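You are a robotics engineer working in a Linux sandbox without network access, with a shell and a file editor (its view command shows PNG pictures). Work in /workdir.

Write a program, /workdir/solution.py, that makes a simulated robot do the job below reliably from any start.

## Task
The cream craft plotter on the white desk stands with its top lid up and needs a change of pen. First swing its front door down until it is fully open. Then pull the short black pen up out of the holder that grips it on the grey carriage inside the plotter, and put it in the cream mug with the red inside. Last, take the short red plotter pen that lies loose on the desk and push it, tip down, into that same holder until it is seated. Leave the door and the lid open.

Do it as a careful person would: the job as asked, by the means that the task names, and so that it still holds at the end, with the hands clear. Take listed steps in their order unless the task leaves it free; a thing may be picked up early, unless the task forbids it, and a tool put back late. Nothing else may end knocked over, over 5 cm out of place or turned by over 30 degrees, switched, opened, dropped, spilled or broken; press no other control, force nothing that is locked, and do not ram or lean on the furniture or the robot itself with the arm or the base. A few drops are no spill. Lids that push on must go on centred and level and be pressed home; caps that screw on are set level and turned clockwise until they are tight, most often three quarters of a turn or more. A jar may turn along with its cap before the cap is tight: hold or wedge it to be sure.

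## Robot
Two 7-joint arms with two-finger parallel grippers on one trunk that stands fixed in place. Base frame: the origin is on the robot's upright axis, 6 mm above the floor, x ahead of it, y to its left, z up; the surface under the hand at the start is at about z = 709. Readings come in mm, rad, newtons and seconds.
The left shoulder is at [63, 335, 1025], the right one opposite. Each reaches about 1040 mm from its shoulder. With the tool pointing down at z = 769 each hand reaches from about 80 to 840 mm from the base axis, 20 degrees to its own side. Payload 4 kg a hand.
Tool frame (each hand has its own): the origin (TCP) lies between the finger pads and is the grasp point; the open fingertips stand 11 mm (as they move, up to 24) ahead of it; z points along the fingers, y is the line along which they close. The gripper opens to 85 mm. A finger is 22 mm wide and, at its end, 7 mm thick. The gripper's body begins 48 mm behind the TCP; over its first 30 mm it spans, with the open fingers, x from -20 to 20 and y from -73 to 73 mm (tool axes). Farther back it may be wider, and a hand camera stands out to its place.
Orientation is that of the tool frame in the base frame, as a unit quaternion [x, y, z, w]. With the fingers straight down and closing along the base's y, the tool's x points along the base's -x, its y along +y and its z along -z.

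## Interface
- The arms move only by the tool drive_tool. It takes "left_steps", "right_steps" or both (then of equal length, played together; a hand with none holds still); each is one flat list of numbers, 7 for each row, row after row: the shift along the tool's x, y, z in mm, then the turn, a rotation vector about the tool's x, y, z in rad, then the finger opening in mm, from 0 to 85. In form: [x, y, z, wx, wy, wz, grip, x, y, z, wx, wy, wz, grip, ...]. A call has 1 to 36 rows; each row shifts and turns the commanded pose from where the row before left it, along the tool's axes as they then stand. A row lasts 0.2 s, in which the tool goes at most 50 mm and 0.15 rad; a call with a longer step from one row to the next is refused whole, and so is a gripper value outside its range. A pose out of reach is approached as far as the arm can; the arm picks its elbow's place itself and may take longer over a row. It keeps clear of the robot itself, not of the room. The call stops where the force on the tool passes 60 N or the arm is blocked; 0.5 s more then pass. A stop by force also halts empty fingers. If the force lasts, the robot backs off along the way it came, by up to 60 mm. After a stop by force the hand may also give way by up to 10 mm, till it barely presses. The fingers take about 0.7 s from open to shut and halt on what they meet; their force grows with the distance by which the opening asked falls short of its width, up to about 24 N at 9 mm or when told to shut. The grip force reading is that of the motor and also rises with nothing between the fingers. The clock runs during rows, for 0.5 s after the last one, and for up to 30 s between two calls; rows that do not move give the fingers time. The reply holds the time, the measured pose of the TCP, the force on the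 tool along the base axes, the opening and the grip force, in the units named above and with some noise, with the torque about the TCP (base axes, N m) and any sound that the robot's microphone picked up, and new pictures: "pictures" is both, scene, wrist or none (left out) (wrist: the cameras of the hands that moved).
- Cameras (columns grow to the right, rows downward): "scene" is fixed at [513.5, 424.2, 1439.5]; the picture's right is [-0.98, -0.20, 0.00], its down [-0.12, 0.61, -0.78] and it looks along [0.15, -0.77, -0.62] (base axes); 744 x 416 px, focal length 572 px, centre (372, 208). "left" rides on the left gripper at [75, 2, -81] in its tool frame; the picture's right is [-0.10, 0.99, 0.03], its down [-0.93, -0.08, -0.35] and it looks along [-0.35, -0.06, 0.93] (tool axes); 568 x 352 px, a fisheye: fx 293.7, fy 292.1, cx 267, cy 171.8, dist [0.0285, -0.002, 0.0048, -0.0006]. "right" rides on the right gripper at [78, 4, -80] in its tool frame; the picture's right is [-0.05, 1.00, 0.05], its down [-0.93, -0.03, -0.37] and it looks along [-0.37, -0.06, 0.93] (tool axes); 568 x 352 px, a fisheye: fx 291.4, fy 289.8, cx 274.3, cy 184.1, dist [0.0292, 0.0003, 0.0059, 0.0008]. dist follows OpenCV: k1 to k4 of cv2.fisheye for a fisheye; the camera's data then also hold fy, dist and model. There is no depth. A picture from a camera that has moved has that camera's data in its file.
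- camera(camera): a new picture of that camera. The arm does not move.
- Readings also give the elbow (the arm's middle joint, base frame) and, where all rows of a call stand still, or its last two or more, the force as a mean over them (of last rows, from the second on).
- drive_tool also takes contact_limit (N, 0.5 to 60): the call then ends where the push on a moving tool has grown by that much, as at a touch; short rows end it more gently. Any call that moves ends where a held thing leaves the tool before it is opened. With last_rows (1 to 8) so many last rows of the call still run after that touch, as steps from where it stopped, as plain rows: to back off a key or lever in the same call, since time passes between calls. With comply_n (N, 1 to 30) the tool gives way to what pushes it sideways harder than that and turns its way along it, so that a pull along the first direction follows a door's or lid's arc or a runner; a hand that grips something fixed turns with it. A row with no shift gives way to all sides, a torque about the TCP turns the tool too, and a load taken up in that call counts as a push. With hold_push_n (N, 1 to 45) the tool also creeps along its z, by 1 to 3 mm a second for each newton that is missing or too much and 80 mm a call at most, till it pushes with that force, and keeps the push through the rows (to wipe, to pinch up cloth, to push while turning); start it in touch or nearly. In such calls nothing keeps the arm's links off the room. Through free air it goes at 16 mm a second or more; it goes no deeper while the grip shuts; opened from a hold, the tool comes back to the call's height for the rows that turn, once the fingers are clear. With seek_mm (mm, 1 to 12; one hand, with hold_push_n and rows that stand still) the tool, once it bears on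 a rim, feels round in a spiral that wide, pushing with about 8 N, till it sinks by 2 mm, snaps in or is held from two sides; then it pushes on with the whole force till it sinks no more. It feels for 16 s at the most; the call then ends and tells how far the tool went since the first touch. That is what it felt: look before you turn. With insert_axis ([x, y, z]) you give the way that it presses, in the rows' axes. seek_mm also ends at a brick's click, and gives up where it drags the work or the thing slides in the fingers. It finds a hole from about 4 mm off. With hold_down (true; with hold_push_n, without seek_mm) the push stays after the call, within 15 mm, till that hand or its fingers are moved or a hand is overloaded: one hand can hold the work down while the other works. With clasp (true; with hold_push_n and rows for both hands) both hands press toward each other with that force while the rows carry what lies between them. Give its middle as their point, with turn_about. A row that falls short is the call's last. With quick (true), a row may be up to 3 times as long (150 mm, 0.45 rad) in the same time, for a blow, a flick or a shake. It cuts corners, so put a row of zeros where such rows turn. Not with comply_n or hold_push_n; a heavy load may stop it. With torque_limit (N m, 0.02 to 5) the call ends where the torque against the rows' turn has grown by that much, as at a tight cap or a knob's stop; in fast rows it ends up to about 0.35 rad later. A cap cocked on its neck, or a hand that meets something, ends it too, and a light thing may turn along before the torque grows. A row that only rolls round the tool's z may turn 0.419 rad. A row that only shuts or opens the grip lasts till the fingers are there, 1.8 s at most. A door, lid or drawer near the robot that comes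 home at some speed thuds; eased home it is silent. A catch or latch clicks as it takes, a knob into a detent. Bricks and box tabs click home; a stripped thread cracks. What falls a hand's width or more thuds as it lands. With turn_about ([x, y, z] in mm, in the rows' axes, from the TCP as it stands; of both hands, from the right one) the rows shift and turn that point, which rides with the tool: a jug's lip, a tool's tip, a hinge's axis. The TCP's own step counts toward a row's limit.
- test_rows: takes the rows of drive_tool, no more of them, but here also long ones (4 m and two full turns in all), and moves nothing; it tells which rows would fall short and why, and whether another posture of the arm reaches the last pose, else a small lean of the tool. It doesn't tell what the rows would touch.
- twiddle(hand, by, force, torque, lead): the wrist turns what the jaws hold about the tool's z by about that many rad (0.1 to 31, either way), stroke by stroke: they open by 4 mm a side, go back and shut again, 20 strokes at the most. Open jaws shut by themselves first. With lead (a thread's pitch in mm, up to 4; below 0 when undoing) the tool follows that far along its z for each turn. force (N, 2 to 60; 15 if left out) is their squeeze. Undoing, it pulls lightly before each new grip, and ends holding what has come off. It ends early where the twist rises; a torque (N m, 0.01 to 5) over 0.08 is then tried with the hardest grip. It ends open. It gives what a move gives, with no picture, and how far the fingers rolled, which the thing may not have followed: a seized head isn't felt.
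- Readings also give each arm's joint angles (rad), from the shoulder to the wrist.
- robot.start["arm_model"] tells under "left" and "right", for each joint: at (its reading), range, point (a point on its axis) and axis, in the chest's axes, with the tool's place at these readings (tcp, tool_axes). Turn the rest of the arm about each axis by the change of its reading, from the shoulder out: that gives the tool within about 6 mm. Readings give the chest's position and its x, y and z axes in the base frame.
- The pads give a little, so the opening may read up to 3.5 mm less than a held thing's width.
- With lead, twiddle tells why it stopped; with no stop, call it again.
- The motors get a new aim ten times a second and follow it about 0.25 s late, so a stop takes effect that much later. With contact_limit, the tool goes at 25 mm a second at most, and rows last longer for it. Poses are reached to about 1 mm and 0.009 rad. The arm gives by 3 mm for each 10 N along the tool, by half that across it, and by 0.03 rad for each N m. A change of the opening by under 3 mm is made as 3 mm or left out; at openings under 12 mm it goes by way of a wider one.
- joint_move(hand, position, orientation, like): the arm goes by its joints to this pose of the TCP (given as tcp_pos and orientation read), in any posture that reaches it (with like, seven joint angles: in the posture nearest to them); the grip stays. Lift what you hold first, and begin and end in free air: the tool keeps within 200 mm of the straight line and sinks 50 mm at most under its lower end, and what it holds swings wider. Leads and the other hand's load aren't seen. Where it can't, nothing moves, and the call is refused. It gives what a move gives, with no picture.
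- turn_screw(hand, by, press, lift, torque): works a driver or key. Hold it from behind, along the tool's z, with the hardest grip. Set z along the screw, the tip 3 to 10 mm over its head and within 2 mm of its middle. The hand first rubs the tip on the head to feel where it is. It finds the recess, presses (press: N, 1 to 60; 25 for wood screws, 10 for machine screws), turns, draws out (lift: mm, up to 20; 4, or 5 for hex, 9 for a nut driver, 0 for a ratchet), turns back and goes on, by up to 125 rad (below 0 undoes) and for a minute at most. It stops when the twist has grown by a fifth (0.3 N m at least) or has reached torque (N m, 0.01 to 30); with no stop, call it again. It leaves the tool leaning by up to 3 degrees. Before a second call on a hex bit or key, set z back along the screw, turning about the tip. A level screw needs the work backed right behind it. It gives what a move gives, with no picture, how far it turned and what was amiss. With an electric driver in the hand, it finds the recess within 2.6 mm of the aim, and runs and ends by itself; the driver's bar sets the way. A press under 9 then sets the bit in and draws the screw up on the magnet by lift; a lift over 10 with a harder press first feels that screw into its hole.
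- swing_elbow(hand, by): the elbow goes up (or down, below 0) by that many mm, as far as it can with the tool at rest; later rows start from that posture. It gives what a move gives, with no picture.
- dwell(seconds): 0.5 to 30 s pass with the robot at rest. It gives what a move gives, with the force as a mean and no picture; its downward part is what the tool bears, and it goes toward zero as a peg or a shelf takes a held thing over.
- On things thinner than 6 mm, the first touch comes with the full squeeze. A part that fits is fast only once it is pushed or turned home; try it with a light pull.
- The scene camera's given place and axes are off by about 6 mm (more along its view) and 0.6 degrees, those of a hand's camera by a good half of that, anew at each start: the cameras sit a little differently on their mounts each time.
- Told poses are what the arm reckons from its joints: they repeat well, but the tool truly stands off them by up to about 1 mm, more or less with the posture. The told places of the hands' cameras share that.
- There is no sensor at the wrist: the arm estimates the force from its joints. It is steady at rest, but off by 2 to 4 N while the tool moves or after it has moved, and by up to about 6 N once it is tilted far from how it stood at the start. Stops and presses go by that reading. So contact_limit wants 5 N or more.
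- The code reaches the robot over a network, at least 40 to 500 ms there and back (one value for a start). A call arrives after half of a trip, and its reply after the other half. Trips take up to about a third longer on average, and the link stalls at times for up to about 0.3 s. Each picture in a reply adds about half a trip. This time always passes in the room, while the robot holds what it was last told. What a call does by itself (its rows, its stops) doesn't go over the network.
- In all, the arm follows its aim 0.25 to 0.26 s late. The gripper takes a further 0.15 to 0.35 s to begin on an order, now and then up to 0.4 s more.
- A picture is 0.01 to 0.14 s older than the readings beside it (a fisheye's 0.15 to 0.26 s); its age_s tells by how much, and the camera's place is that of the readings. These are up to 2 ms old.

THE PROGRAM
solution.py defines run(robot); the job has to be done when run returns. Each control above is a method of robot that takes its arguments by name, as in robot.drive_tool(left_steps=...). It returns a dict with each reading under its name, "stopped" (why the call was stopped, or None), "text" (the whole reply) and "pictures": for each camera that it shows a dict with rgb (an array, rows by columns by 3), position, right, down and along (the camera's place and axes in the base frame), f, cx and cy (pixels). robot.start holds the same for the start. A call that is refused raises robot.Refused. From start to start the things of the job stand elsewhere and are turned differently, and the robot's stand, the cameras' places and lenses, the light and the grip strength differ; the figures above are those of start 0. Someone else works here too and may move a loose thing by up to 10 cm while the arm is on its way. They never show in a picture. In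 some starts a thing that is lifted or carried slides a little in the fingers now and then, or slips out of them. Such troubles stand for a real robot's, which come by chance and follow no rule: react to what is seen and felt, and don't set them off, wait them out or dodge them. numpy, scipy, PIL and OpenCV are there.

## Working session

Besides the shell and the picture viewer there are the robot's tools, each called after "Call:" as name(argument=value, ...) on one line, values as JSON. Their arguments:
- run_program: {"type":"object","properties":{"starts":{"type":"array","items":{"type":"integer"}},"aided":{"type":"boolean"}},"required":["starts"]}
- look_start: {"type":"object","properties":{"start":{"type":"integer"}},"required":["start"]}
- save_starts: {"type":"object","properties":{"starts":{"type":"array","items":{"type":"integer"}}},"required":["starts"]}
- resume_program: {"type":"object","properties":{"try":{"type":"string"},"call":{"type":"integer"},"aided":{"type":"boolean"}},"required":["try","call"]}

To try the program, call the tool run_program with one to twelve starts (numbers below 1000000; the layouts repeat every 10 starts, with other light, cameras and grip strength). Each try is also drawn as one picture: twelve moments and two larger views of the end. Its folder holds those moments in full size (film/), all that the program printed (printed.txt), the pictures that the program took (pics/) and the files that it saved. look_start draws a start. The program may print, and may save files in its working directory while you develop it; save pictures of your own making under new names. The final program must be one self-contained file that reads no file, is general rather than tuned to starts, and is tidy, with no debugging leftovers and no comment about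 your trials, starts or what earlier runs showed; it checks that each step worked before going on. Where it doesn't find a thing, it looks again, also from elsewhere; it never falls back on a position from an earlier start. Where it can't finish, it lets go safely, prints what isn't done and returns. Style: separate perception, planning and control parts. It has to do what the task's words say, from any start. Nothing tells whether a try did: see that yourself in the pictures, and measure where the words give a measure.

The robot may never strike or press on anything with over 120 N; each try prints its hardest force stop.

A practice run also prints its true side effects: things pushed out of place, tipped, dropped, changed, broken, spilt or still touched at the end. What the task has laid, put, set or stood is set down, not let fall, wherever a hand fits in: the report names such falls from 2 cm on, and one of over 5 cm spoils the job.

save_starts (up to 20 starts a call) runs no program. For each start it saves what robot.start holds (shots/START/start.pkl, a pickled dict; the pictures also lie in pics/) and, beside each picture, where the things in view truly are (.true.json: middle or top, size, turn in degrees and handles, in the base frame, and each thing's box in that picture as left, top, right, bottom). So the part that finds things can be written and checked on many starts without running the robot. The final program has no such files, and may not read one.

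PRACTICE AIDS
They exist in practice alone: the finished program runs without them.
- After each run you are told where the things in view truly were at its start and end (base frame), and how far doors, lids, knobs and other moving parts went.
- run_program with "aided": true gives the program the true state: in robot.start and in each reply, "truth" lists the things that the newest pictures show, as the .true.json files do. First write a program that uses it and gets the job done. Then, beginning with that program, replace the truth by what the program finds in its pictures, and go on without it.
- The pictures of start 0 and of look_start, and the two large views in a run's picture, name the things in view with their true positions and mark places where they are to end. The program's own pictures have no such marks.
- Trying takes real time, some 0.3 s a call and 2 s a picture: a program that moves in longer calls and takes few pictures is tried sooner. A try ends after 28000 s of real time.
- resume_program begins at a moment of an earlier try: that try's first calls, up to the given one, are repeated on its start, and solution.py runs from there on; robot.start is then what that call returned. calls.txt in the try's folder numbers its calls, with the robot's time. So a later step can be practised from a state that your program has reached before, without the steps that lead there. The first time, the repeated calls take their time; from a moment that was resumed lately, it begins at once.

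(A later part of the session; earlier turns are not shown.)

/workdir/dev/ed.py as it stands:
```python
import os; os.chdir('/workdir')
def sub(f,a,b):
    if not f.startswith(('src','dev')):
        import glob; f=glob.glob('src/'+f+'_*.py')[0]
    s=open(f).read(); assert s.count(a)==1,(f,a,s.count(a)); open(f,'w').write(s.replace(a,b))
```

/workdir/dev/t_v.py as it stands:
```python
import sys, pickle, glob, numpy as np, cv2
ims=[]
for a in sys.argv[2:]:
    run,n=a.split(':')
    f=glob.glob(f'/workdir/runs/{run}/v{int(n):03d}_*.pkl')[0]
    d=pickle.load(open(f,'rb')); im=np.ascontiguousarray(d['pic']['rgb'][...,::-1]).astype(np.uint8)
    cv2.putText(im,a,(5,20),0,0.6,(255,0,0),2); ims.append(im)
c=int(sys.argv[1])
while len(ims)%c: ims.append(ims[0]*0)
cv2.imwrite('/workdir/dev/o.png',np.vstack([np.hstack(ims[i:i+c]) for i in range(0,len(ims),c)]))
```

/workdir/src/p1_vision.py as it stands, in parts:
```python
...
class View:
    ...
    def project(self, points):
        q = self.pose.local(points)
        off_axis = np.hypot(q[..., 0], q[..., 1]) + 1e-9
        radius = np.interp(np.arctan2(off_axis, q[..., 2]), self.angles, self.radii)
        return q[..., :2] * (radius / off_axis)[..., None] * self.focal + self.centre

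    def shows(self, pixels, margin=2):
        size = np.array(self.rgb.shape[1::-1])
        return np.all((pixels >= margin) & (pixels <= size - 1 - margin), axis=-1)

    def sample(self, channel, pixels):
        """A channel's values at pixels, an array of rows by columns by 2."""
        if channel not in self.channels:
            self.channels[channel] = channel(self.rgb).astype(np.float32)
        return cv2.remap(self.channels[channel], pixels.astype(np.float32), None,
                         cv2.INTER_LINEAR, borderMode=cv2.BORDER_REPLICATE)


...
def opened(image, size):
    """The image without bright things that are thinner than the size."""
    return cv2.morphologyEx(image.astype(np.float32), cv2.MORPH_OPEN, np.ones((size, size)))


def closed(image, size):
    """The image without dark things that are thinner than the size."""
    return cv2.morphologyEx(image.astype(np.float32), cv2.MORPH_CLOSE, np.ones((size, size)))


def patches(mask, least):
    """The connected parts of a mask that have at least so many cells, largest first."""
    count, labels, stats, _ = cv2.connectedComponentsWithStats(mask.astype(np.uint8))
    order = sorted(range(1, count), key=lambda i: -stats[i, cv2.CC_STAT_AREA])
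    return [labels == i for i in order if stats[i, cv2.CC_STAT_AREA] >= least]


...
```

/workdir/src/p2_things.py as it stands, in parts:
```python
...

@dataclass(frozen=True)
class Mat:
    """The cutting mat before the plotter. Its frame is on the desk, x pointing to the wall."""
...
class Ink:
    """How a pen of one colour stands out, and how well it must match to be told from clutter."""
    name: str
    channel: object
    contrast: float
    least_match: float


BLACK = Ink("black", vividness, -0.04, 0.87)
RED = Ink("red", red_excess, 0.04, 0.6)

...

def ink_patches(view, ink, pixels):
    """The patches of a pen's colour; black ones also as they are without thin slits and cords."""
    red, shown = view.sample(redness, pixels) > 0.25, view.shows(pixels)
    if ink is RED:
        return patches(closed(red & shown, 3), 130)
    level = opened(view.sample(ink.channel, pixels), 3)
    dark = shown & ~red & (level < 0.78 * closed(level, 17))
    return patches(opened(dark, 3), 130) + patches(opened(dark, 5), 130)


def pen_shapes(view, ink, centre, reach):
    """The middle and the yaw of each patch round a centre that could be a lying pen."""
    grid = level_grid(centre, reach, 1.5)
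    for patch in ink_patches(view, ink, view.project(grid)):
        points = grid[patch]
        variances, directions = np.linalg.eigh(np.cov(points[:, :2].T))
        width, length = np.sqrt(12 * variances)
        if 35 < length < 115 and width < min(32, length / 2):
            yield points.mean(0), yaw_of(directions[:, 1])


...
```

Call:
run_program(starts=[76,77,60,61,68,51,52], aided=true)

```text
start 76: the program ran to its end; ended at 672 s after 395 calls; force stops 0; side effects: none; picture: runs/037_start76/film.png
truly, at the start (base frame, mm): plotter front door middle [788.0, 305.0, 775.0], turned to 0.0 degrees (shut 0.0, open 88.0); plotter pen middle [921.0, 253.0, 777.0], turned -47.0 degrees; heart mug middle [809.0, -58.0, 757.0], turned -135.0 degrees; plotter pen middle [808.0, -234.0, 716.0], turned 43.0 degrees; pen holder top [921.0, 253.0, 736.0], turned -47.0 degrees
truly, at the end (base frame, mm): plotter front door middle [753.0, 272.0, 728.0], turned to 88.0 degrees (shut 0.0, open 88.0); plotter pen middle [924.0, 143.0, 722.0], turned 167.0 degrees; heart mug middle [809.0, -58.0, 757.0], turned -135.0 degrees; plotter pen middle [808.0, -234.0, 716.0], turned 43.0 degrees; pen holder top [921.0, 253.0, 736.0], turned -47.0 degrees; stiff dust cover middle [529.0, 675.0, 857.0], turned -47.0 degrees; tablet cover middle [439.0, 453.0, 718.0], turned to -0.0 degrees (shut 0.0, open 150.0); tablet middle [439.0, 453.0, 712.0], turned -51.0 degrees; padded floral pouch middle [299.0, 624.0, 738.0]; sewing machine middle [533.0, 695.0, 851.0], turned -47.0 degrees
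truly, parts that move: plotter front door turns from 0 (shut) to 88 (open) degrees: 0 at the start, 0 to 88 on the way, 88 at the end; plotter lid turns from 0 (shut) to 92 (open) degrees: 92 at the start, 92 to 92 on the way, 92 at the end; plotter power key slides from 0 (shut) to 2 (open) mm: -0 at the start, -0 to -0 on the way, -0 at the end; plotter pen holder slides from 0 (shut) to 9 (open) mm: -0 at the start, -0 to -0 on the way, -0 at the end; plotter slider slides from -33 (shut) to 33 (open) mm: 0 at the start, 0 to 0 on the way, 0 at the end; plotter heart key slides from 0 (shut) to 2 (open) mm: -0 at the start, -0 to -0 on the way, -0 at the end; plotter carriage slides from 0 (shut) to 275 (open) mm: 0 at the start, 0 to 0 on the way, 0 at the end; tablet cover turns from 0 (shut) to 150 (open) degrees: -0 at the start, -0 to -0 on the way, -0 at the end
injected drop ('pull_out', 2, 1.0)
Trouble: the pen slipped out of the fingers.
Trouble: no hand has room to pick up the black pen.
Trouble: the black pen wasn't found.
Trouble: no hand has room to pick up the black pen.
Trouble: the black pen wasn't found.
Trouble: no hand has room to pick up the black pen.
Trouble: the black pen wasn't found.
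Trouble: the black pen wasn't found.
Not done: putting the black pen in the mug, seating the red pen in the holder.

start 77: the program ran to its end; ended at 631 s after 405 calls; force stops 0; side effects: none; picture: runs/037_start77/film.png
truly, at the start (base frame, mm): plotter front door middle [809.0, 187.0, 772.0], turned to 0.0 degrees (shut 0.0, open 88.0); plotter pen middle [883.0, 66.0, 774.0], turned -84.0 degrees; heart mug middle [611.0, -120.0, 756.0], turned 12.0 degrees; plotter pen middle [500.0, -255.0, 713.0], turned 6.0 degrees; pen holder top [883.0, 66.0, 733.0], turned -84.0 degrees; headphone cord middle [549.0, -296.0, 707.0]; birthday coupon middle [433.0, -325.0, 706.0], its own corners [[428.0, -263.0, 705.0], [380.0, -357.0, 706.0], [439.0, -387.0, 705.0], [487.0, -293.0, 705.0]], 100% lying open; store flyer middle [404.0, -299.0, 705.0], its own corners [[413.0, -217.0, 705.0], [330.0, -333.0, 705.0], [395.0, -380.0, 705.0], [478.0, -265.0, 705.0]], 100% lying open; receipt middle [411.0, -325.0, 706.0], its own corners [[404.0, -269.0, 706.0], [367.0, -362.0, 705.0], [417.0, -382.0, 705.0], [454.0, -289.0, 705.0]], 100% lying open; headphones middle [658.0, -288.0, 717.0], turned -88.0 degrees; glasses case flap middle [469.0, -436.0, 744.0], turned to -0.0 degrees (shut 0.0, open 140.0); grid craft mat middle [652.0, 190.0, 706.0], turned -83.0 degrees; headphone jack plug middle [575.0, -387.0, 708.0], turned -104.0 degrees; glasses case middle [469.0, -429.0, 725.0], turned -90.0 degrees; candle lid middle [660.0, -468.0, 782.0], turned -146.0 degrees; mint box middle [575.0, -436.0, 711.0], turned -52.0 degrees
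truly, at the end (base frame, mm): plotter front door middle [761.0, 182.0, 725.0], turned to 88.0 degrees (shut 0.0, open 88.0); plotter pen middle [585.0, -125.0, 719.0], turned 67.0 degrees; heart mug middle [611.0, -120.0, 756.0], turned 12.0 degrees; plotter pen middle [500.0, -255.0, 713.0], turned 6.0 degrees; pen holder top [883.0, 66.0, 733.0], turned -84.0 degrees; glasses case flap middle [469.0, -436.0, 744.0], turned to -0.0 degrees (shut 0.0, open 140.0); envelope middle [338.0, -473.0, 713.0], its own corners [[299.0, -396.0, 713.0], [282.0, -537.0, 713.0], [376.0, -549.0, 713.0], [393.0, -408.0, 713.0]], 100% lying open; padded mailer middle [333.0, -470.0, 709.0]; glasses case middle [469.0, -429.0, 725.0], turned -90.0 degrees; receipt middle [411.0, -325.0, 706.0], its own corners [[404.0, -269.0, 706.0], [367.0, -362.0, 705.0], [417.0, -382.0, 705.0], [454.0, -289.0, 705.0]], 100% lying open; gift tag middle [444.0, -520.0, 705.0], turned -94.0 degrees; birthday coupon middle [433.0, -325.0, 706.0], its own corners [[428.0, -263.0, 705.0], [380.0, -357.0, 706.0], [439.0, -387.0, 705.0], [487.0, -293.0, 705.0]], 100% lying open
truly, parts that move: plotter front door turns from 0 (shut) to 88 (open) degrees: 0 at the start, 0 to 88 on the way, 88 at the end; glasses case flap turns from 0 (shut) to 140 (open) degrees: -0 at the start, -0 to -0 on the way, -0 at the end; tablet cover turns from 0 (shut) to 150 (open) degrees: -0 at the start, -0 to -0 on the way, -0 at the end; plotter power key slides from 0 (shut) to 2 (open) mm: -0 at the start, -0 to -0 on the way, -0 at the end; plotter lid turns from 0 (shut) to 92 (open) degrees: 92 at the start, 92 to 92 on the way, 92 at the end; plotter heart key slides from 0 (shut) to 2 (open) mm: -0 at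 the start, -0 to -0 on the way, -0 at the end; plotter pen holder slides from 0 (shut) to 9 (open) mm: -0 at the start, -0 to -0 on the way, -0 at the end; plotter slider slides from -33 (shut) to 33 (open) mm: 0 at the start, 0 to 0.3 on the way, 0.3 at the end
injected drop ('set_in_mug', 1, 0.5)
Trouble: the pen slipped out of the fingers.
Trouble: the red pen is no longer where it was.
Trouble: the red pen is no longer where it was.
Trouble: the red pen is no longer where it was.
Trouble: the red pen is no longer where it was.
Trouble: the red pen is no longer where it was.
Trouble: the red pen is no longer where it was.
Trouble: the red pen is no longer where it was.
Trouble: the red pen is no longer where it was.
Not done: seating the red pen in the holder.

start 60: the program ran to its end; ended at 780 s after 468 calls; force stops 0; side effects: none; picture: runs/037_start60/film.png
truly, at the start (base frame, mm): plotter front door middle [842.0, -26.0, 777.0], turned to 0.0 degrees (shut 0.0, open 88.0); plotter pen middle [889.0, -161.0, 779.0], turned -96.0 degrees; heart mug middle [592.0, -292.0, 757.0], turned 173.0 degrees; plotter pen middle [451.0, -326.0, 717.0], turned -9.0 degrees; pen holder top [889.0, -161.0, 738.0], turned -96.0 degrees; store flyer middle [342.0, -419.0, 709.0], its own corners [[367.0, -341.0, 709.0], [261.0, -437.0, 709.0], [316.0, -497.0, 709.0], [422.0, -401.0, 709.0]], 100% lying open; grid craft mat middle [688.0, 9.0, 710.0], turned -95.0 degrees
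truly, at the end (base frame, mm): plotter front door middle [794.0, -21.0, 730.0], turned to 88.0 degrees (shut 0.0, open 88.0); plotter pen middle [608.0, -284.0, 722.0], turned -57.0 degrees; heart mug middle [592.0, -292.0, 757.0], turned 173.0 degrees; plotter pen middle [451.0, -326.0, 717.0], turned -9.0 degrees; pen holder top [890.0, -161.0, 738.0], turned -96.0 degrees; glasses case flap middle [372.0, -572.0, 749.0], turned to -0.0 degrees (shut 0.0, open 140.0); receipt middle [343.0, -447.0, 710.0], its own corners [[348.0, -391.0, 710.0], [292.0, -474.0, 710.0], [337.0, -503.0, 709.0], [393.0, -420.0, 709.0]], 100% lying open; store flyer middle [342.0, -419.0, 709.0], its own corners [[367.0, -341.0, 709.0], [261.0, -437.0, 709.0], [316.0, -497.0, 709.0], [422.0, -401.0, 709.0]], 100% lying open; birthday coupon middle [365.0, -451.0, 710.0], its own corners [[372.0, -389.0, 710.0], [306.0, -472.0, 710.0], [358.0, -514.0, 709.0], [424.0, -430.0, 709.0]], 100% lying open; glasses case middle [374.0, -565.0, 729.0], turned -105.0 degrees; envelope middle [240.0, -577.0, 717.0], its own corners [[218.0, -493.0, 717.0], [172.0, -629.0, 717.0], [262.0, -660.0, 717.0], [308.0, -524.0, 717.0]], 100% lying open
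truly, parts that move: plotter front door turns from 0 (shut) to 88 (open) degrees: 0 at the start, 0 to 88 on the way, 88 at the end; glasses case flap turns from 0 (shut) to 140 (open) degrees: -0 at the start, -0 to -0 on the way, -0 at the end; plotter power key slides from 0 (shut) to 2 (open) mm: -0 at the start, -0 to -0 on the way, -0 at the end; plotter lid turns from 0 (shut) to 92 (open) degrees: 92 at the start, 92 to 92 on the way, 92 at the end; plotter heart key slides from 0 (shut) to 2 (open) mm: -0 at the start, -0 to -0 on the way, -0 at the end; plotter pen holder slides from 0 (shut) to 9 (open) mm: -0 at the start, -0 to -0 on the way, -0 at the end; plotter slider slides from -33 (shut) to 33 (open) mm: 0 at the start, 0 to 0 on the way, 0 at the end; plotter star key slides from 0 (shut) to 2 (open) mm: -0 at the start, -0 to -0 on the way, -0 at the end
injected drop ('pull_out', 2, 1.0)
Trouble: the pen slipped out of the fingers.
Trouble: the black pen is no longer where it was.
Trouble: the red pen is no longer where it was.
Trouble: the red pen is no longer where it was.
Trouble: the red pen is no longer where it was.
Trouble: the red pen is no longer where it was.
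Trouble: the red pen is no longer where it was.
Trouble: the red pen is no longer where it was.
Trouble: the red pen is no longer where it was.
Trouble: the red pen is no longer where it was.
Not done: seating the red pen in the holder.

start 61: the program ran to its end; ended at 899 s after 505 calls; force stops 0; side effects: none; picture: runs/037_start61/film.png
truly, at the start (base frame, mm): plotter front door middle [802.0, 55.0, 750.0], turned to 0.0 degrees (shut 0.0, open 88.0); plotter pen middle [851.0, -75.0, 752.0], turned -94.0 degrees; heart mug middle [549.0, -197.0, 733.0], turned -5.0 degrees; plotter pen middle [415.0, -311.0, 692.0], turned -13.0 degrees; pen holder top [851.0, -75.0, 712.0], turned -94.0 degrees; lamp head middle [841.0, -257.0, 1162.0], turned to 0.0 degrees (shut -20.0, open 35.0); headphone cord middle [459.0, -343.0, 687.0]; headphones middle [573.0, -375.0, 698.0], turned -98.0 degrees; lamp neck middle [824.0, -480.0, 1104.0], turned to 0.0 degrees (shut -15.0, open 35.0); headphone jack plug middle [482.0, -426.0, 688.0], turned -100.0 degrees; birthday coupon middle [352.0, -368.0, 686.0], its own corners [[357.0, -307.0, 685.0], [295.0, -390.0, 686.0], [346.0, -429.0, 685.0], [409.0, -346.0, 685.0]], 100% lying open; store flyer middle [328.0, -339.0, 685.0], its own corners [[351.0, -263.0, 685.0], [251.0, -359.0, 685.0], [305.0, -416.0, 685.0], [405.0, -320.0, 685.0]], 100% lying open; grid craft mat middle [652.0, 85.0, 686.0], turned -94.0 degrees; candle lid middle [543.0, -547.0, 761.0], turned -156.0 degrees; glasses case flap middle [366.0, -483.0, 725.0], turned to -0.0 degrees (shut 0.0, open 140.0); receipt middle [330.0, -366.0, 686.0], its own corners [[334.0, -312.0, 686.0], [282.0, -394.0, 685.0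], [326.0, -421.0, 685.0], [377.0, -339.0, 685.0]], 100% lying open
truly, at the end (base frame, mm): plotter front door middle [755.0, 59.0, 705.0], turned to 88.0 degrees (shut 0.0, open 88.0); plotter pen middle [529.0, -194.0, 698.0], turned 29.0 degrees; heart mug middle [549.0, -197.0, 733.0], turned -5.0 degrees; plotter pen middle [415.0, -311.0, 692.0], turned -13.0 degrees; pen holder top [851.0, -75.0, 712.0], turned -94.0 degrees; glasses case flap middle [366.0, -483.0, 725.0], turned to -0.0 degrees (shut 0.0, open 140.0); glasses case middle [368.0, -476.0, 705.0], turned -100.0 degrees; candle lid middle [543.0, -547.0, 761.0], turned -156.0 degrees; receipt middle [330.0, -366.0, 686.0], its own corners [[334.0, -312.0, 686.0], [282.0, -394.0, 685.0], [326.0, -421.0, 685.0], [377.0, -339.0, 685.0]], 100% lying open; birthday coupon middle [352.0, -368.0, 686.0], its own corners [[357.0, -307.0, 685.0], [295.0, -390.0, 686.0], [346.0, -429.0, 685.0], [409.0, -346.0, 685.0]], 100% lying open
truly, parts that move: plotter front door turns from 0 (shut) to 88 (open) degrees: 0 at the start, 0 to 88 on the way, 88 at the end; lamp head turns from -20 (shut) to 35 (open) degrees: 0 at the start, 0 to 0 on the way, 0 at the end; lamp neck turns from -15 (shut) to 35 (open) degrees: 0 at the start, 0 to 0 on the way, 0 at the end; glasses case flap turns from 0 (shut) to 140 (open) degrees: -0 at the start, -0 to -0 on the way, -0 at the end; plotter lid turns from 0 (shut) to 92 (open) degrees: 92 at the start, 92 to 92 on the way, 92 at the end; plotter power key slides from 0 (shut) to 2 (open) mm: -0 at the start, -0 to -0 on the way, -0 at the end; plotter heart key slides from 0 (shut) to 2 (open) mm: -0 at the start, -0 to -0 on the way, -0 at the end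; plotter pen holder slides from 0 (shut) to 8 (open) mm: -0 at the start, -0 to -0 on the way, 0 at the end
injected drop ('set_in_mug', 1, 0.5)
Trouble: the pen slipped out of the fingers.
Trouble: the black pen is no longer where it was.
Trouble: the black pen is no longer where it was.
Trouble: the red pen is no longer where it was.
Trouble: the red pen is no longer where it was.
Trouble: the red pen is no longer where it was.
Trouble: the red pen is no longer where it was.
Trouble: the red pen is no longer where it was.
Trouble: the red pen is no longer where it was.
Trouble: the red pen is no longer where it was.
Trouble: the red pen is no longer where it was.
Not done: seating the red pen in the holder.

start 68: the program ran to its end; ended at 718 s after 433 calls; force stops 0; side effects: none; picture: runs/037_start68/film.png
truly, at the start (base frame, mm): plotter front door middle [839.0, 161.0, 775.0], turned to 0.0 degrees (shut 0.0, open 88.0); plotter pen middle [915.0, 41.0, 777.0], turned -83.0 degrees; heart mug middle [646.0, -144.0, 757.0], turned 165.0 degrees; plotter pen middle [538.0, -282.0, 716.0], turned 7.0 degrees; pen holder top [915.0, 41.0, 736.0], turned -83.0 degrees; store flyer middle [444.0, -328.0, 709.0], its own corners [[452.0, -247.0, 708.0], [371.0, -363.0, 708.0], [436.0, -409.0, 708.0], [517.0, -293.0, 708.0]], 100% lying open; birthday coupon middle [474.0, -356.0, 711.0], its own corners [[468.0, -294.0, 709.0], [422.0, -389.0, 710.0], [481.0, -418.0, 714.0], [527.0, -323.0, 708.0]], 100% lying open; receipt middle [451.0, -354.0, 709.0], its own corners [[444.0, -299.0, 709.0], [409.0, -391.0, 709.0], [458.0, -410.0, 708.0], [493.0, -318.0, 709.0]], 100% lying open; headphone cord middle [588.0, -323.0,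 710.0]; glasses case flap middle [511.0, -467.0, 752.0], turned to -0.0 degrees (shut 0.0, open 140.0); grid craft mat middle [683.0, 161.0, 709.0], turned -83.0 degrees; headphones middle [695.0, -315.0, 721.0], turned -87.0 degrees; glasses case middle [511.0, -458.0, 731.0], turned -90.0 degrees; headphone jack plug middle [615.0, -413.0, 711.0], turned -103.0 degrees; mint box middle [616.0, -462.0, 714.0], turned -51.0 degrees; candle lid middle [700.0, -493.0, 783.0], turned -145.0 degrees
truly, at the end (base frame, mm): plotter front door middle [792.0, 155.0, 729.0], turned to 88.0 degrees (shut 0.0, open 88.0); plotter pen middle [663.0, -151.0, 727.0], turned -85.0 degrees; heart mug middle [646.0, -144.0, 757.0], turned 165.0 degrees; plotter pen middle [538.0, -282.0, 716.0], turned 7.0 degrees; pen holder top [915.0, 42.0, 736.0], turned -83.0 degrees; glasses case flap middle [511.0, -467.0, 752.0], turned to -0.0 degrees (shut 0.0, open 140.0); envelope middle [381.0, -501.0, 716.0], its own corners [[341.0, -426.0, 716.0], [326.0, -567.0, 716.0], [420.0, -577.0, 716.0], [435.0, -436.0, 716.0]], 100% lying open; padded mailer middle [374.0, -501.0, 712.0]; receipt middle [451.0, -354.0, 709.0], its own corners [[444.0, -299.0, 709.0], [409.0, -391.0, 709.0], [458.0, -410.0, 708.0], [493.0, -318.0, 709.0]], 100% lying open; glasses case middle [511.0, -458.0, 731.0], turned -90.0 degrees
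truly, parts that move: plotter front door turns from 0 (shut) to 88 (open) degrees: 0 at the start, 0 to 88 on the way, 88 at the end; glasses case flap turns from 0 (shut) to 140 (open) degrees: -0 at the start, -0 to -0 on the way, -0 at the end; tablet cover turns from 0 (shut) to 150 (open) degrees: -0 at the start, -0 to -0 on the way, -0 at the end; plotter power key slides from 0 (shut) to 2 (open) mm: -0 at the start, -0 to -0 on the way, -0 at the end; plotter lid turns from 0 (shut) to 92 (open) degrees: 92 at the start, 92 to 92 on the way, 92 at the end; plotter heart key slides from 0 (shut) to 2 (open) mm: -0 at the start, -0 to -0 on the way, -0 at the end; plotter pen holder slides from 0 (shut) to 8 (open) mm: -0 at the start, -0 to -0 on the way, -0 at the end; plotter slider slides from -33 (shut) to 33 (open) mm: 0 at the start, 0 to 0.7 on the way, 0.7 at the end
injected drop ('pull_out', 2, 1.0)
Trouble: the pen slipped out of the fingers.
Trouble: the red pen is no longer where it was.
Trouble: the red pen is no longer where it was.
Trouble: the red pen is no longer where it was.
Trouble: the red pen is no longer where it was.
Trouble: the red pen is no longer where it was.
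Trouble: the red pen is no longer where it was.
Trouble: the red pen is no longer where it was.
Trouble: the red pen is no longer where it was.
Not done: seating the red pen in the holder.

start 51: the program ran to its end; ended at 709 s after 435 calls; force stops 0; side effects: none; picture: runs/037_start51/film.png
truly, at the start (base frame, mm): plotter front door middle [802.0, 55.0, 750.0], turned to 0.0 degrees (shut 0.0, open 88.0); plotter pen middle [851.0, -75.0, 752.0], turned -94.0 degrees; heart mug middle [549.0, -197.0, 733.0], turned -5.0 degrees; plotter pen middle [413.0, -311.0, 692.0], turned -13.0 degrees; pen holder top [851.0, -75.0, 712.0], turned -94.0 degrees; headphone cord middle [458.0, -343.0, 687.0]; headphones middle [573.0, -375.0, 698.0], turned -98.0 degrees; birthday coupon middle [352.0, -368.0, 686.0], its own corners [[357.0, -307.0, 685.0], [295.0, -390.0, 686.0], [346.0, -429.0, 685.0], [409.0, -346.0, 685.0]], 100% lying open; glasses case flap middle [366.0, -483.0, 725.0], turned to -0.0 degrees (shut 0.0, open 140.0); headphone jack plug middle [482.0, -426.0, 688.0], turned -99.0 degrees; store flyer middle [328.0, -339.0, 685.0], its own corners [[351.0, -263.0, 685.0], [251.0, -359.0, 685.0], [305.0, -416.0, 685.0], [405.0, -320.0, 685.0]], 100% lying open; receipt middle [330.0, -366.0, 686.0], its own corners [[334.0, -312.0, 686.0], [282.0, -394.0, 685.0], [326.0, -421.0, 685.0], [377.0, -339.0, 685.0]], 100% lying open; candle lid middle [543.0, -547.0, 761.0], turned -156.0 degrees; glasses case middle [368.0, -476.0, 705.0], turned -100.0 degrees; mint box middle [468.0, -504.0, 690.0], turned -66.0 degrees; grid craft mat middle [652.0, 85.0, 686.0], turned -94.0 degrees
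truly, at the end (base frame, mm): plotter front door middle [755.0, 59.0, 705.0], turned to 88.0 degrees (shut 0.0, open 88.0); plotter pen middle [852.0, -82.0, 776.0], turned -179.0 degrees; heart mug middle [549.0, -197.0, 733.0], turned -5.0 degrees; plotter pen middle [413.0, -311.0, 692.0], turned -13.0 degrees; pen holder top [851.0, -75.0, 712.0], turned -94.0 degrees; glasses case flap middle [366.0, -483.0, 725.0], turned to -0.0 degrees (shut 0.0, open 140.0); glasses case middle [368.0, -476.0, 705.0], turned -100.0 degrees; candle lid middle [543.0, -547.0, 761.0], turned -156.0 degrees; receipt middle [330.0, -366.0, 686.0], its own corners [[334.0, -312.0, 686.0], [282.0, -394.0, 685.0], [326.0, -421.0, 685.0], [377.0, -339.0, 685.0]], 100% lying open; birthday coupon middle [352.0, -368.0, 686.0], its own corners [[357.0, -307.0, 685.0], [295.0, -390.0, 686.0], [346.0, -429.0, 685.0], [409.0, -346.0, 685.0]], 100% lying open
truly, parts that move: plotter front door turns from 0 (shut) to 88 (open) degrees: 0 at the start, 0 to 88 on the way, 88 at the end; glasses case flap turns from 0 (shut) to 140 (open) degrees: -0 at the start, -0 to -0 on the way, -0 at the end; tablet cover turns from 0 (shut) to 150 (open) degrees: -0 at the start, -0 to -0 on the way, -0 at the end; plotter power key slides from 0 (shut) to 2 (open) mm: -0 at the start, -0 to -0 on the way, -0 at the end; plotter lid turns from 0 (shut) to 92 (open) degrees: 92 at the start, 92 to 92 on the way, 92 at the end; plotter heart key slides from 0 (shut) to 2 (open) mm: -0 at the start, -0 to -0 on the way, -0 at the end; plotter pen holder slides from 0 (shut) to 8 (open) mm: -0 at the start, -0 to 0.5 on the way, 0.5 at the end; plotter slider slides from -32 (shut) to 32 (open)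 mm: 0 at the start, 0 to 0.1 on the way, 0.1 at the end
injected drop ('pull_out', 1, 1.0)
Trouble: the pen slipped out of the fingers.
Trouble: the black pen wasn't found.
Trouble: the black pen wasn't found.
Trouble: the black pen wasn't found.
Trouble: the black pen wasn't found.
Trouble: the black pen wasn't found.
Trouble: the black pen wasn't found.
Trouble: the black pen wasn't found.
Not done: putting the black pen in the mug, seating the red pen in the holder.

start 52: the program ran to its end; ended at 806 s after 432 calls; force stops 0; side effects: none; picture: runs/037_start52/film.png
truly, at the start (base frame, mm): plotter front door middle [822.0, 279.0, 797.0], turned to 0.0 degrees (shut 0.0, open 88.0); plotter pen middle [956.0, 220.0, 799.0], turned -49.0 degrees; heart mug middle [843.0, -91.0, 781.0], turned 43.0 degrees; plotter pen middle [821.0, -276.0, 736.0], turned 41.0 degrees; pen holder top [956.0, 220.0, 757.0], turned -49.0 degrees; tablet cover middle [469.0, 445.0, 739.0], turned to -0.0 degrees (shut 0.0, open 150.0); tablet middle [469.0, 445.0, 732.0], turned -53.0 degrees
truly, at the end (base frame, mm): plotter front door middle [784.0, 246.0, 749.0], turned to 88.0 degrees (shut 0.0, open 88.0); heart mug middle [843.0, -91.0, 781.0], turned 43.0 degrees; plotter pen middle [821.0, -276.0, 736.0], turned 41.0 degrees; pen holder top [957.0, 221.0, 757.0], turned -49.0 degrees; tablet cover middle [469.0, 445.0, 739.0], turned to -0.0 degrees (shut 0.0, open 150.0); padded floral pouch middle [332.0, 627.0, 758.0]; tablet middle [469.0, 445.0, 732.0], turned -53.0 degrees; spiral coloring book middle [333.0, 626.0, 738.0], turned -57.0 degrees; drawing pad middle [333.0, 623.0, 730.0], turned -56.0 degrees
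truly, parts that move: plotter front door turns from 0 (shut) to 88 (open) degrees: 0 at the start, 0 to 88 on the way, 88 at the end; tablet cover turns from 0 (shut) to 150 (open) degrees: -0 at the start, -0 to -0 on the way, -0 at the end; plotter power key slides from 0 (shut) to 2 (open) mm: -0 at the start, -0 to -0 on the way, -0 at the end; plotter lid turns from 0 (shut) to 92 (open) degrees: 92 at the start, 92 to 92 on the way, 92 at the end; plotter heart key slides from 0 (shut) to 2 (open) mm: -0 at the start, -0 to -0 on the way, -0 at the end; plotter pen holder slides from 0 (shut) to 9 (open) mm: -0 at the start, -0 to -0 on the way, -0 at the end; plotter slider slides from -34 (shut) to 34 (open) mm: 0 at the start, 0 to 1.4 on the way, 1.4 at the end; plotter star key slides from 0 (shut) to 2 (open) mm: -0 at the start, -0 to -0 on the way, -0 at the end
injected drop ('pull_out', 2, 1.0)
Trouble: the pen slipped out of the fingers.
Trouble: the red pen is no longer where it was.
Trouble: the red pen is no longer where it was.
Trouble: the red pen is no longer where it was.
Trouble: the red pen is no longer where it was.
Trouble: the red pen is no longer where it was.
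Trouble: the red pen is no longer where it was.
Trouble: the red pen is no longer where it was.
Trouble: the red pen is no longer where it was.
Not done: seating the red pen in the holder.
```

```bash
cd /workdir && python3 - <<'EOF'
exec(open('/workdir/dev/ed.py').read())
sub('p2','''def ink_patches(view, ink, pixels):
    """The patches of a pen's colour; black ones also as they are without thin slits and cords."""
    red, shown = view.sample(redness, pixels) > 0.25, view.shows(pixels)
    if ink is RED:
        return patches(closed(red & shown, 3), 130)
    level = opened(view.sample(ink.channel, pixels), 3)
    dark = shown & ~red & (level < 0.78 * closed(level, 17))
    return patches(opened(dark, 3), 130) + patches(opened(dark, 5), 130)


''','')
sub('p2','''ink_patches(view, ink, view.project(grid))''','''ink.patches(view, view.project(grid))''')
sub('p2','''@dataclass(frozen=True)
class Ink:''','''def red_patches(view, pixels):
    return patches(closed((view.sample(redness, pixels) > 0.25) & view.shows(pixels), 3), 130)


def black_patches(view, pixels):
    """Patches darker than their surroundings, with and without the thin slits that they touch."""
    level = opened(view.sample(vividness, pixels), 3)
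    dark = (level < 0.78 * closed(level, 17)) & (view.sample(redness, pixels) < 0.25)
    return [patch for size in (3, 5)
            for patch in patches(opened(dark & view.shows(pixels), size), 130)]


@dataclass(frozen=True)
class Ink:''')
sub('p2','''    name: str
    channel: object
''','''    name: str
    patches: object
    channel: object
''')
sub('p2','Ink("black", vividness','Ink("black", black_patches, vividness')
sub('p2','Ink("red", red_excess','Ink("red", red_patches, red_excess')
EOF
grep -n "ink is\|is RED\|is BLACK" src/*.py
for r in 60 61 76 51; do echo == $r; sed -n '/INJECTED/,$p' runs/037_start$r/log.txt | grep -E "INJECTED|find_lying|PEN AT|plan_taking|pic .*(pickup|locatepen)|find_holder" | head -22 | cut -c1-170; done
```

```text
src/p2_things.py:229:    shifts = lattice((0, 0), (0, 0), (-7, 36 if ink is RED else 24), 1.0)
src/p2_things.py:234:    return Pen(middle, -UP, plotter.scale[1]) if on_edge > 0.57 and red == (ink is RED) else None
== 60
   INJECTED DROP at [ 801.3 -108.3  878.4]
    find_holder [ 890.1 -161.   778.4] [0.84] 0.9s
    find_holder_pen None [0.38] 0.3s
#110 pic right locatepen
    find_lying_pen [ 798.9 -147.6  717.3] dir [77.4 62.8  7.8] s 1.042 [0.0, 0.0, 0.98, 0.98, 0.84, 0.84] 0.8s
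    find_lying_pen [ 797.2 -144.6  739.4] dir [77.4 62.8  7.8] s 0.999 [0.0, 0.0, 0.0, 0.99, 0.99, 0.0] 0.3s
    plan_taking cost 10.7 arm y -327 [] 4.1s
#114 pic right pickup
    find_lying_pen [ 795.2 -144.4  717.3] dir [77.8 62.3  7.7] s 1.055 [0.99, 0.99, 0.81, 0.81, 0.43, 0.43] 1.1s
    find_lying_pen [ 796.4 -144.2  739.4] dir [77.8 62.3  7.8] s 0.997 [0.99, 0.99, 0.79, 0.78, 0.31, 0.39] 1.0s
#118 pic right pickup
    find_lying_pen [ 796.7 -142.9  717.3] dir [77.8 62.3  7.8] s 1.037 [0.92, 0.92, 0.04, 0.83, 0.83, 0.76] 1.2s
    find_lying_pen [ 796.4 -144.   739.4] dir [77.8 62.3  7.5] s 0.997 [0.99, 0.99, 0.77, 0.77] 0.5s
#122 pic right pickup
#135 pic right locatepen
    find_lying_pen [639.8 -26.2 717.3] dir [-45.9  88.5   7.8] s 0.997 [0.0, 0.0, 0.0, 0.99, 0.99, 0.8] 0.4s
    plan_taking cost 6.0 arm y -327 [] 5.2s
#149 pic right pickup
    find_lying_pen [639.2 -26.9 717.3] dir [-46.3  88.3   7.7] s 0.989 [1.0, 1.0, 0.78, 0.78] 0.5s
#152 pic right pickup
    find_lying_pen None [0.0, 0.0, 0.0, 0.0, 0.0, 0.0] 0.2s
    find_lying_pen None [0.51, 0.0, 0.41, 0.0, 0.0, 0.0] 0.5s
== 61
   INJECTED DROP at [ 630.1 -110.   943.5]
    find_holder [852.1 -74.4 751.5] [0.81] 0.8s
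    find_holder_pen None [0.34] 0.3s
#101 pic left locatepen
    find_lying_pen [ 690.  -196.3  693.2] dir [-99.7   2.6   7.9] s 0.965 [0.0, 0.0, 1.0, 1.0, 0.0, 0.0] 0.4s
    plan_taking cost 12.8 arm y -334 [] 2.9s
#120 pic right pickup
    find_lying_pen [ 690.3 -196.8  693.2] dir [-99.7   2.3   7.8] s 0.963 [0.98, 0.73, 0.61, 0.59] 0.8s
#123 pic right pickup
    find_lying_pen [ 692.6 -196.7  693.2] dir [99.6 -4.8  7.7] s 0.969 [0.1, 0.1, 0.0, 0.81, 0.49, 0.5] 1.3s
    find_holder [851.7 -74.1 752.5] [0.74] 0.9s
    find_holder_pen None [0.43] 0.3s
#152 pic right locatepen
    find_lying_pen [ 689.3 -196.   693.2] dir [-99.7   1.5   7.8] s 0.978 [0.99, 0.99, 0.68, 0.77, 0.84, 0.73] 0.8s
    plan_taking cost 11.6 arm y -334 [] 3.1s
#157 pic right pickup
    find_lying_pen [ 690.6 -196.4  693.2] dir [-99.7   2.6   7.8] s 0.956 [0.97, 0.97, 0.73, 0.69, 0.75, 0.62] 1.0s
#160 pic right pickup
    find_lying_pen [ 689.3 -196.9  693.2] dir [-99.7   2.4   7.5] s 0.964 [0.0, 0.0, 0.95, 0.0, 0.0, 0.76] 0.5s
#164 pic right pickup
#179 pic right locatepen
    find_lying_pen [603.7  50.6 693.2] dir [-48.5 -87.1   7.8] s 0.967 [0.99, 0.99, 0.87, 0.87, 0.0, 0.0] 0.6s
== 76
   INJECTED DROP at [823.3 221.9 876.4]
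    find_holder [921.  253.2 776.2] [0.81] 0.9s
    find_holder_pen None [0.45] 0.3s
#112 pic left locatepen
    find_lying_pen [929.7 139.5 715.3] dir [-57.5  81.4   8. ] s 0.982 [0.0, 0.97, 0.0, 0.97, 0.81, 0.81] 0.7s
    plan_taking None [] 0.7s
    find_holder [921.3 253.6 776. ] [0.84] 0.9s
    find_holder_pen None [0.41] 0.3s
#140 pic left locatepen
    find_lying_pen None [0.0, 0.0, 0.8, 0.57, 0.77, 0.63] 0.7s
    find_lying_pen None [0.65, 0.59, 0.0, 0.0, 0.56, 0.64] 0.6s
#158 pic right locatepen
    find_lying_pen None [0.76, 0.7, 0.76, 0.69, 0.83, 0.76] 1.1s
    find_lying_pen None [0.0, 0.67, 0.68, 0.0, 0.73, 0.73] 0.7s
#162 pic right locatepen
    find_lying_pen None [0.0, 0.0, 0.0, 0.0, 0.0, 0.0] 0.1s
    find_lying_pen None [0.0, 0.0, 0.0, 0.0, 0.0, 0.0] 0.1s
#166 pic right locatepen
    find_lying_pen None [0.0, 0.0, 0.84, 0.62] 0.4s
    find_lying_pen None [0.0, 0.0, 0.0, 0.0, 0.67, 0.85] 0.4s
#169 pic right locatepen
    find_lying_pen None [0.0, 0.0, 0.0, 0.0, 0.0, 0.8] 0.3s
== 51
   INJECTED DROP at [840.5 -67.6 849.3]
    find_holder [851.2 -74.  751.8] [0.86] 0.8s
    find_holder_pen None [0.35] 0.3s
#97 pic left locatepen
    find_lying_pen None [0.76, 0.82, 0.72, 0.5, 0.72, 0.72] 0.9s
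    find_lying_pen None [0.62, 0.65, 0.0, 0.0] 0.4s
#101 pic left locatepen
    find_lying_pen None [0.74, 0.74, 0.86, 0.86, 0.54, 0.58] 1.1s
    find_lying_pen None [0.74, 0.72, 0.0, 0.83, 0.78, 0.0] 0.8s
#106 pic left locatepen
    find_lying_pen None [0.0, 0.0, 0.0, 0.0, 0.0, 0.78] 0.3s
    find_lying_pen None [0.0, 0.0, 0.79, 0.76, 0.79, 0.78] 0.9s
#109 pic left locatepen
    find_lying_pen None [0.5, 0.46, 0.74, 0.5, 0.54, 0.5] 1.1s
    find_lying_pen None [0.47, 0.45, 0.58, 0.6, 0.0, 0.0] 0.8s
#113 pic left locatepen
    find_lying_pen None [0.0, 0.75, 0.76, 0.74, 0.7, 0.66] 0.9s
    find_lying_pen None [0.0, 0.0, 0.0, 0.8, 0.81, 0.81] 0.6s
#117 pic left locatepen
    find_lying_pen None [0.79, 0.79, 0.78, 0.78, 0.71, 0.71] 1.1s
    find_lying_pen None [0.8, 0.81, 0.78, 0.78, 0.85, 0.73] 1.3s
#121 pic left locatepen
```

```bash
cd /workdir && python3 dev/t_v.py 2 037_start60:152 037_start61:123 037_start76:112 037_start76:140 037_start51:97 037_start51:$(grep "pic left inspectholder" runs/037_start51/log.txt | sed -n 4p | sed 's/#\([0-9]*\).*/\1/')
```

```text
(no output)
```

View /workdir/dev/o.png

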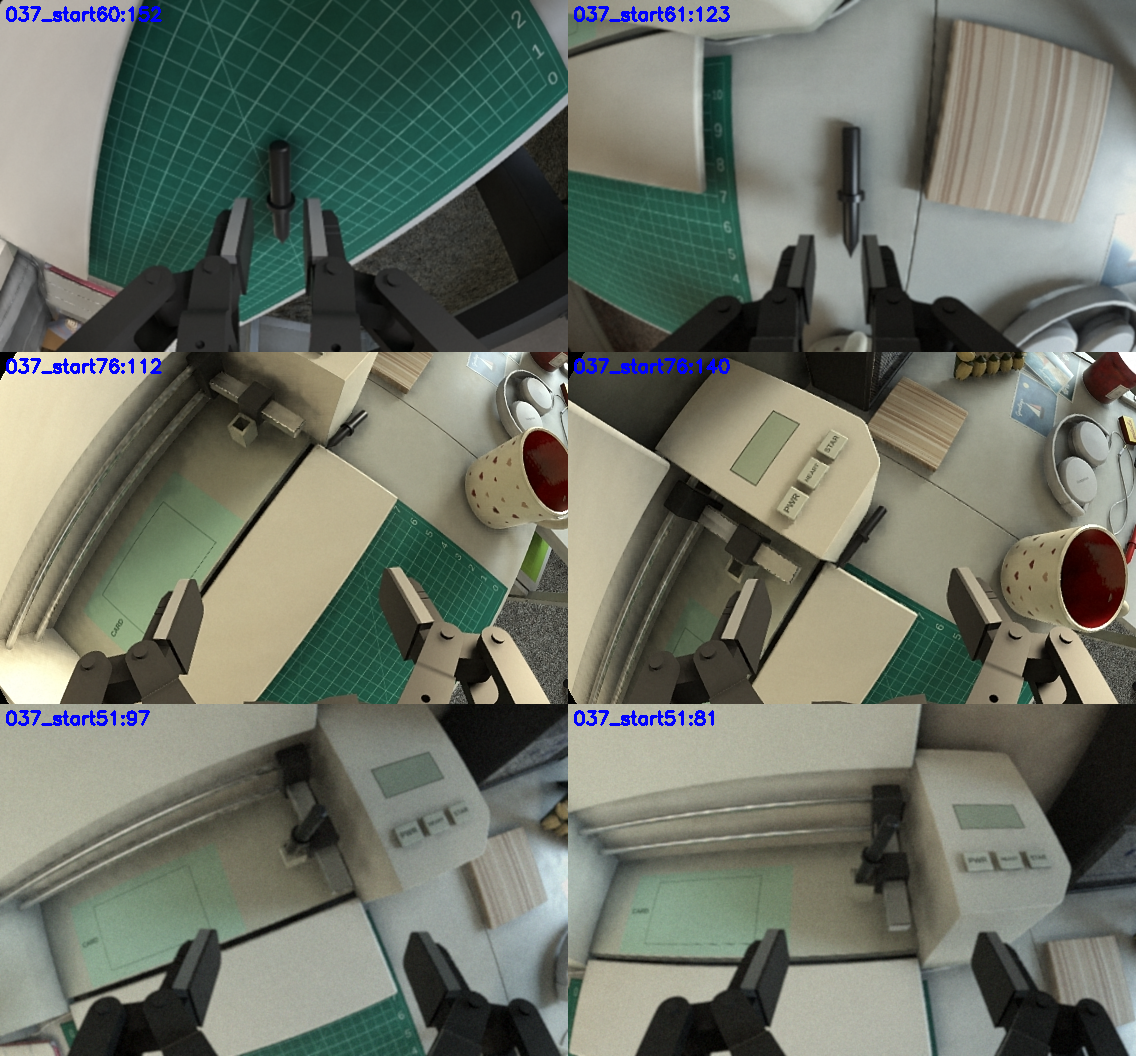

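```bash
cd /workdir; sed -n 150,250p src/p1*.py
```

```text
        mix, outward = (np.vstack(column) for column in zip(*parts))
        points = mix @ vertices
        seen = in_sight(view, points, model.hiders)
        self.mix, self.points = mix[seen], points[seen]
        self.normals = unit(view.project(self.points + outward[seen]) - view.project(self.points))
        self.share_in_sight = seen.sum() / max(len(seen), 1)

    def agreement(self, shifts, width):
        """For each shift of the model, the mean step across its outline, from -1 to 1."""
        pixels = self.view.project(self.points + shifts[:, None])
        inside, outside = (self.view.sample(self.model.channel, pixels + side * self.normals)
                           for side in (-width, width))
        step = np.tanh((inside - outside) / (4 * self.model.contrast))
        return np.mean(step * self.view.shows(pixels), axis=1)

    def snap(self, reach, shift):
        """Find the best edge within reach pixels of each shifted point, and how far to trust it."""
        blur = max(0.7, reach / 8)
        offsets = np.arange(-reach - 3, reach + 3.1, 0.5)
        pixels = self.view.project(self.points) + shift
        across = pixels[:, None] + offsets[:, None] * self.normals[:, None]
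        along = (self.normals[:, ::-1] * [1, -1])[:, None]
        profile = np.mean([self.view.sample(self.model.channel, across + k * along)
                           for k in (-1, 0, 1)], axis=0)
        profile = cv2.GaussianBlur(profile, (0, 1), 2 * blur)
        step = -np.gradient(profile, 0.5, axis=1) * (2.5 + 2 * blur) / self.model.contrast
        peak = (step >= np.roll(step, 1, 1)) & (step > np.roll(step, -1, 1))
        nearness = np.exp(-((offsets / reach) ** 2)) * (abs(offsets) <= reach)
        merit = np.sqrt(np.maximum(step, 0)) * peak * nearness
        rows, best = np.arange(len(step)), np.clip(merit.argmax(1), 1, len(offsets) - 2)
        low, top, high = (step[rows, best + k] for k in (-1, 0, 1))
        fine = np.clip((high - low) / (2 * (2 * top - low - high) + 1e-9), -1, 1)
        self.edges = pixels + (offsets[best] + 0.5 * fine)[:, None] * self.normals
        self.trust = np.clip(top / 2, 0, 1) * (merit[rows, best] > 0)

    def misses(self, vertices, shift):
        pixels = self.view.project(self.mix @ vertices) + shift
        return np.sum((pixels - self.edges) * self.normals, axis=1)


def outlines(views, model, params):
    found = [Outline(view, model, params) for view in views]
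    return [outline for outline in found if len(outline.points) > 4]


def search(views, model, params, shifts, width):
    """How well the model's outline agrees with the views, for each of the shifts."""
    scores = [outline.agreement(shifts, width) for outline in outlines(views, model, params)]
    return np.sum(scores, axis=0) / len(views) + np.zeros(len(shifts))


def fit(views, model, guess, spread, reaches, prior=None, play=1.5):
    """Move the parameters until the model's outline lies on the edges in the views.

    The spread tells how far each parameter may be from its prior value, which is the guess
    unless given. Edges are sought within each of the reaches in turn, in pixels. Also fitted
    are the halo that blur puts round a thing, and a shift of each view by about play pixels,
    since an arm stands a little off its told pose.
    Returns the parameters and the share of the outline that lies on an edge.
    """
    count = len(guess)
    prior = np.append(guess if prior is None else prior, np.zeros(1 + 2 * len(views)))
    spread = np.maximum([*spread, 1.0, *[play] * 2 * len(views)], 1e-6)
    scaled = (np.append(guess, prior[count:]) - prior) / spread

    def unpacked(x):
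        params, halo, shifts = np.split(prior + x * spread, [count, count + 1])
        return params, halo, dict(zip(views, shifts.reshape(-1, 2)))

    def misses(x):
        params, halo, shifts = unpacked(x)
        vertices = np.vstack(model.solids(params))
        return halo + np.concatenate([one.misses(vertices, shifts[one.view]) for one in found])

    def residuals(x):
        miss = misses(x) / (reach / 4)
        return np.concatenate([trust * np.sign(miss) * np.sqrt(np.log1p(miss**2)), 2 * x])

    for reach in reaches:
        params, _, shifts = unpacked(scaled)
        found = outlines(views, model, params)
        if not found:
            return np.array(guess, float), 0.0
        for outline in found:
            outline.snap(reach, shifts[outline.view])
        trust = np.concatenate([outline.trust for outline in found])
        scaled = least_squares(residuals, scaled, method="lm", max_nfev=15 * len(scaled)).x
    on_edge = (abs(misses(scaled)) < 1.5) & (trust >= 0.5)
    return unpacked(scaled)[0], float(on_edge.mean())


def lattice(xs, ys, zs, step):
    """Points that fill the given ranges."""
    return box(*[np.arange(low, high + step / 2, step) for low, high in (xs, ys, zs)])


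def level_grid(centre, reach, step):
    """A level square of points round a centre, as rows by columns by 3."""
    x, y = np.meshgrid(*[np.arange(-reach, reach + step / 2, step)] * 2)
    return np.stack([x, y, np.zeros_like(x)], axis=-1) + centre
```

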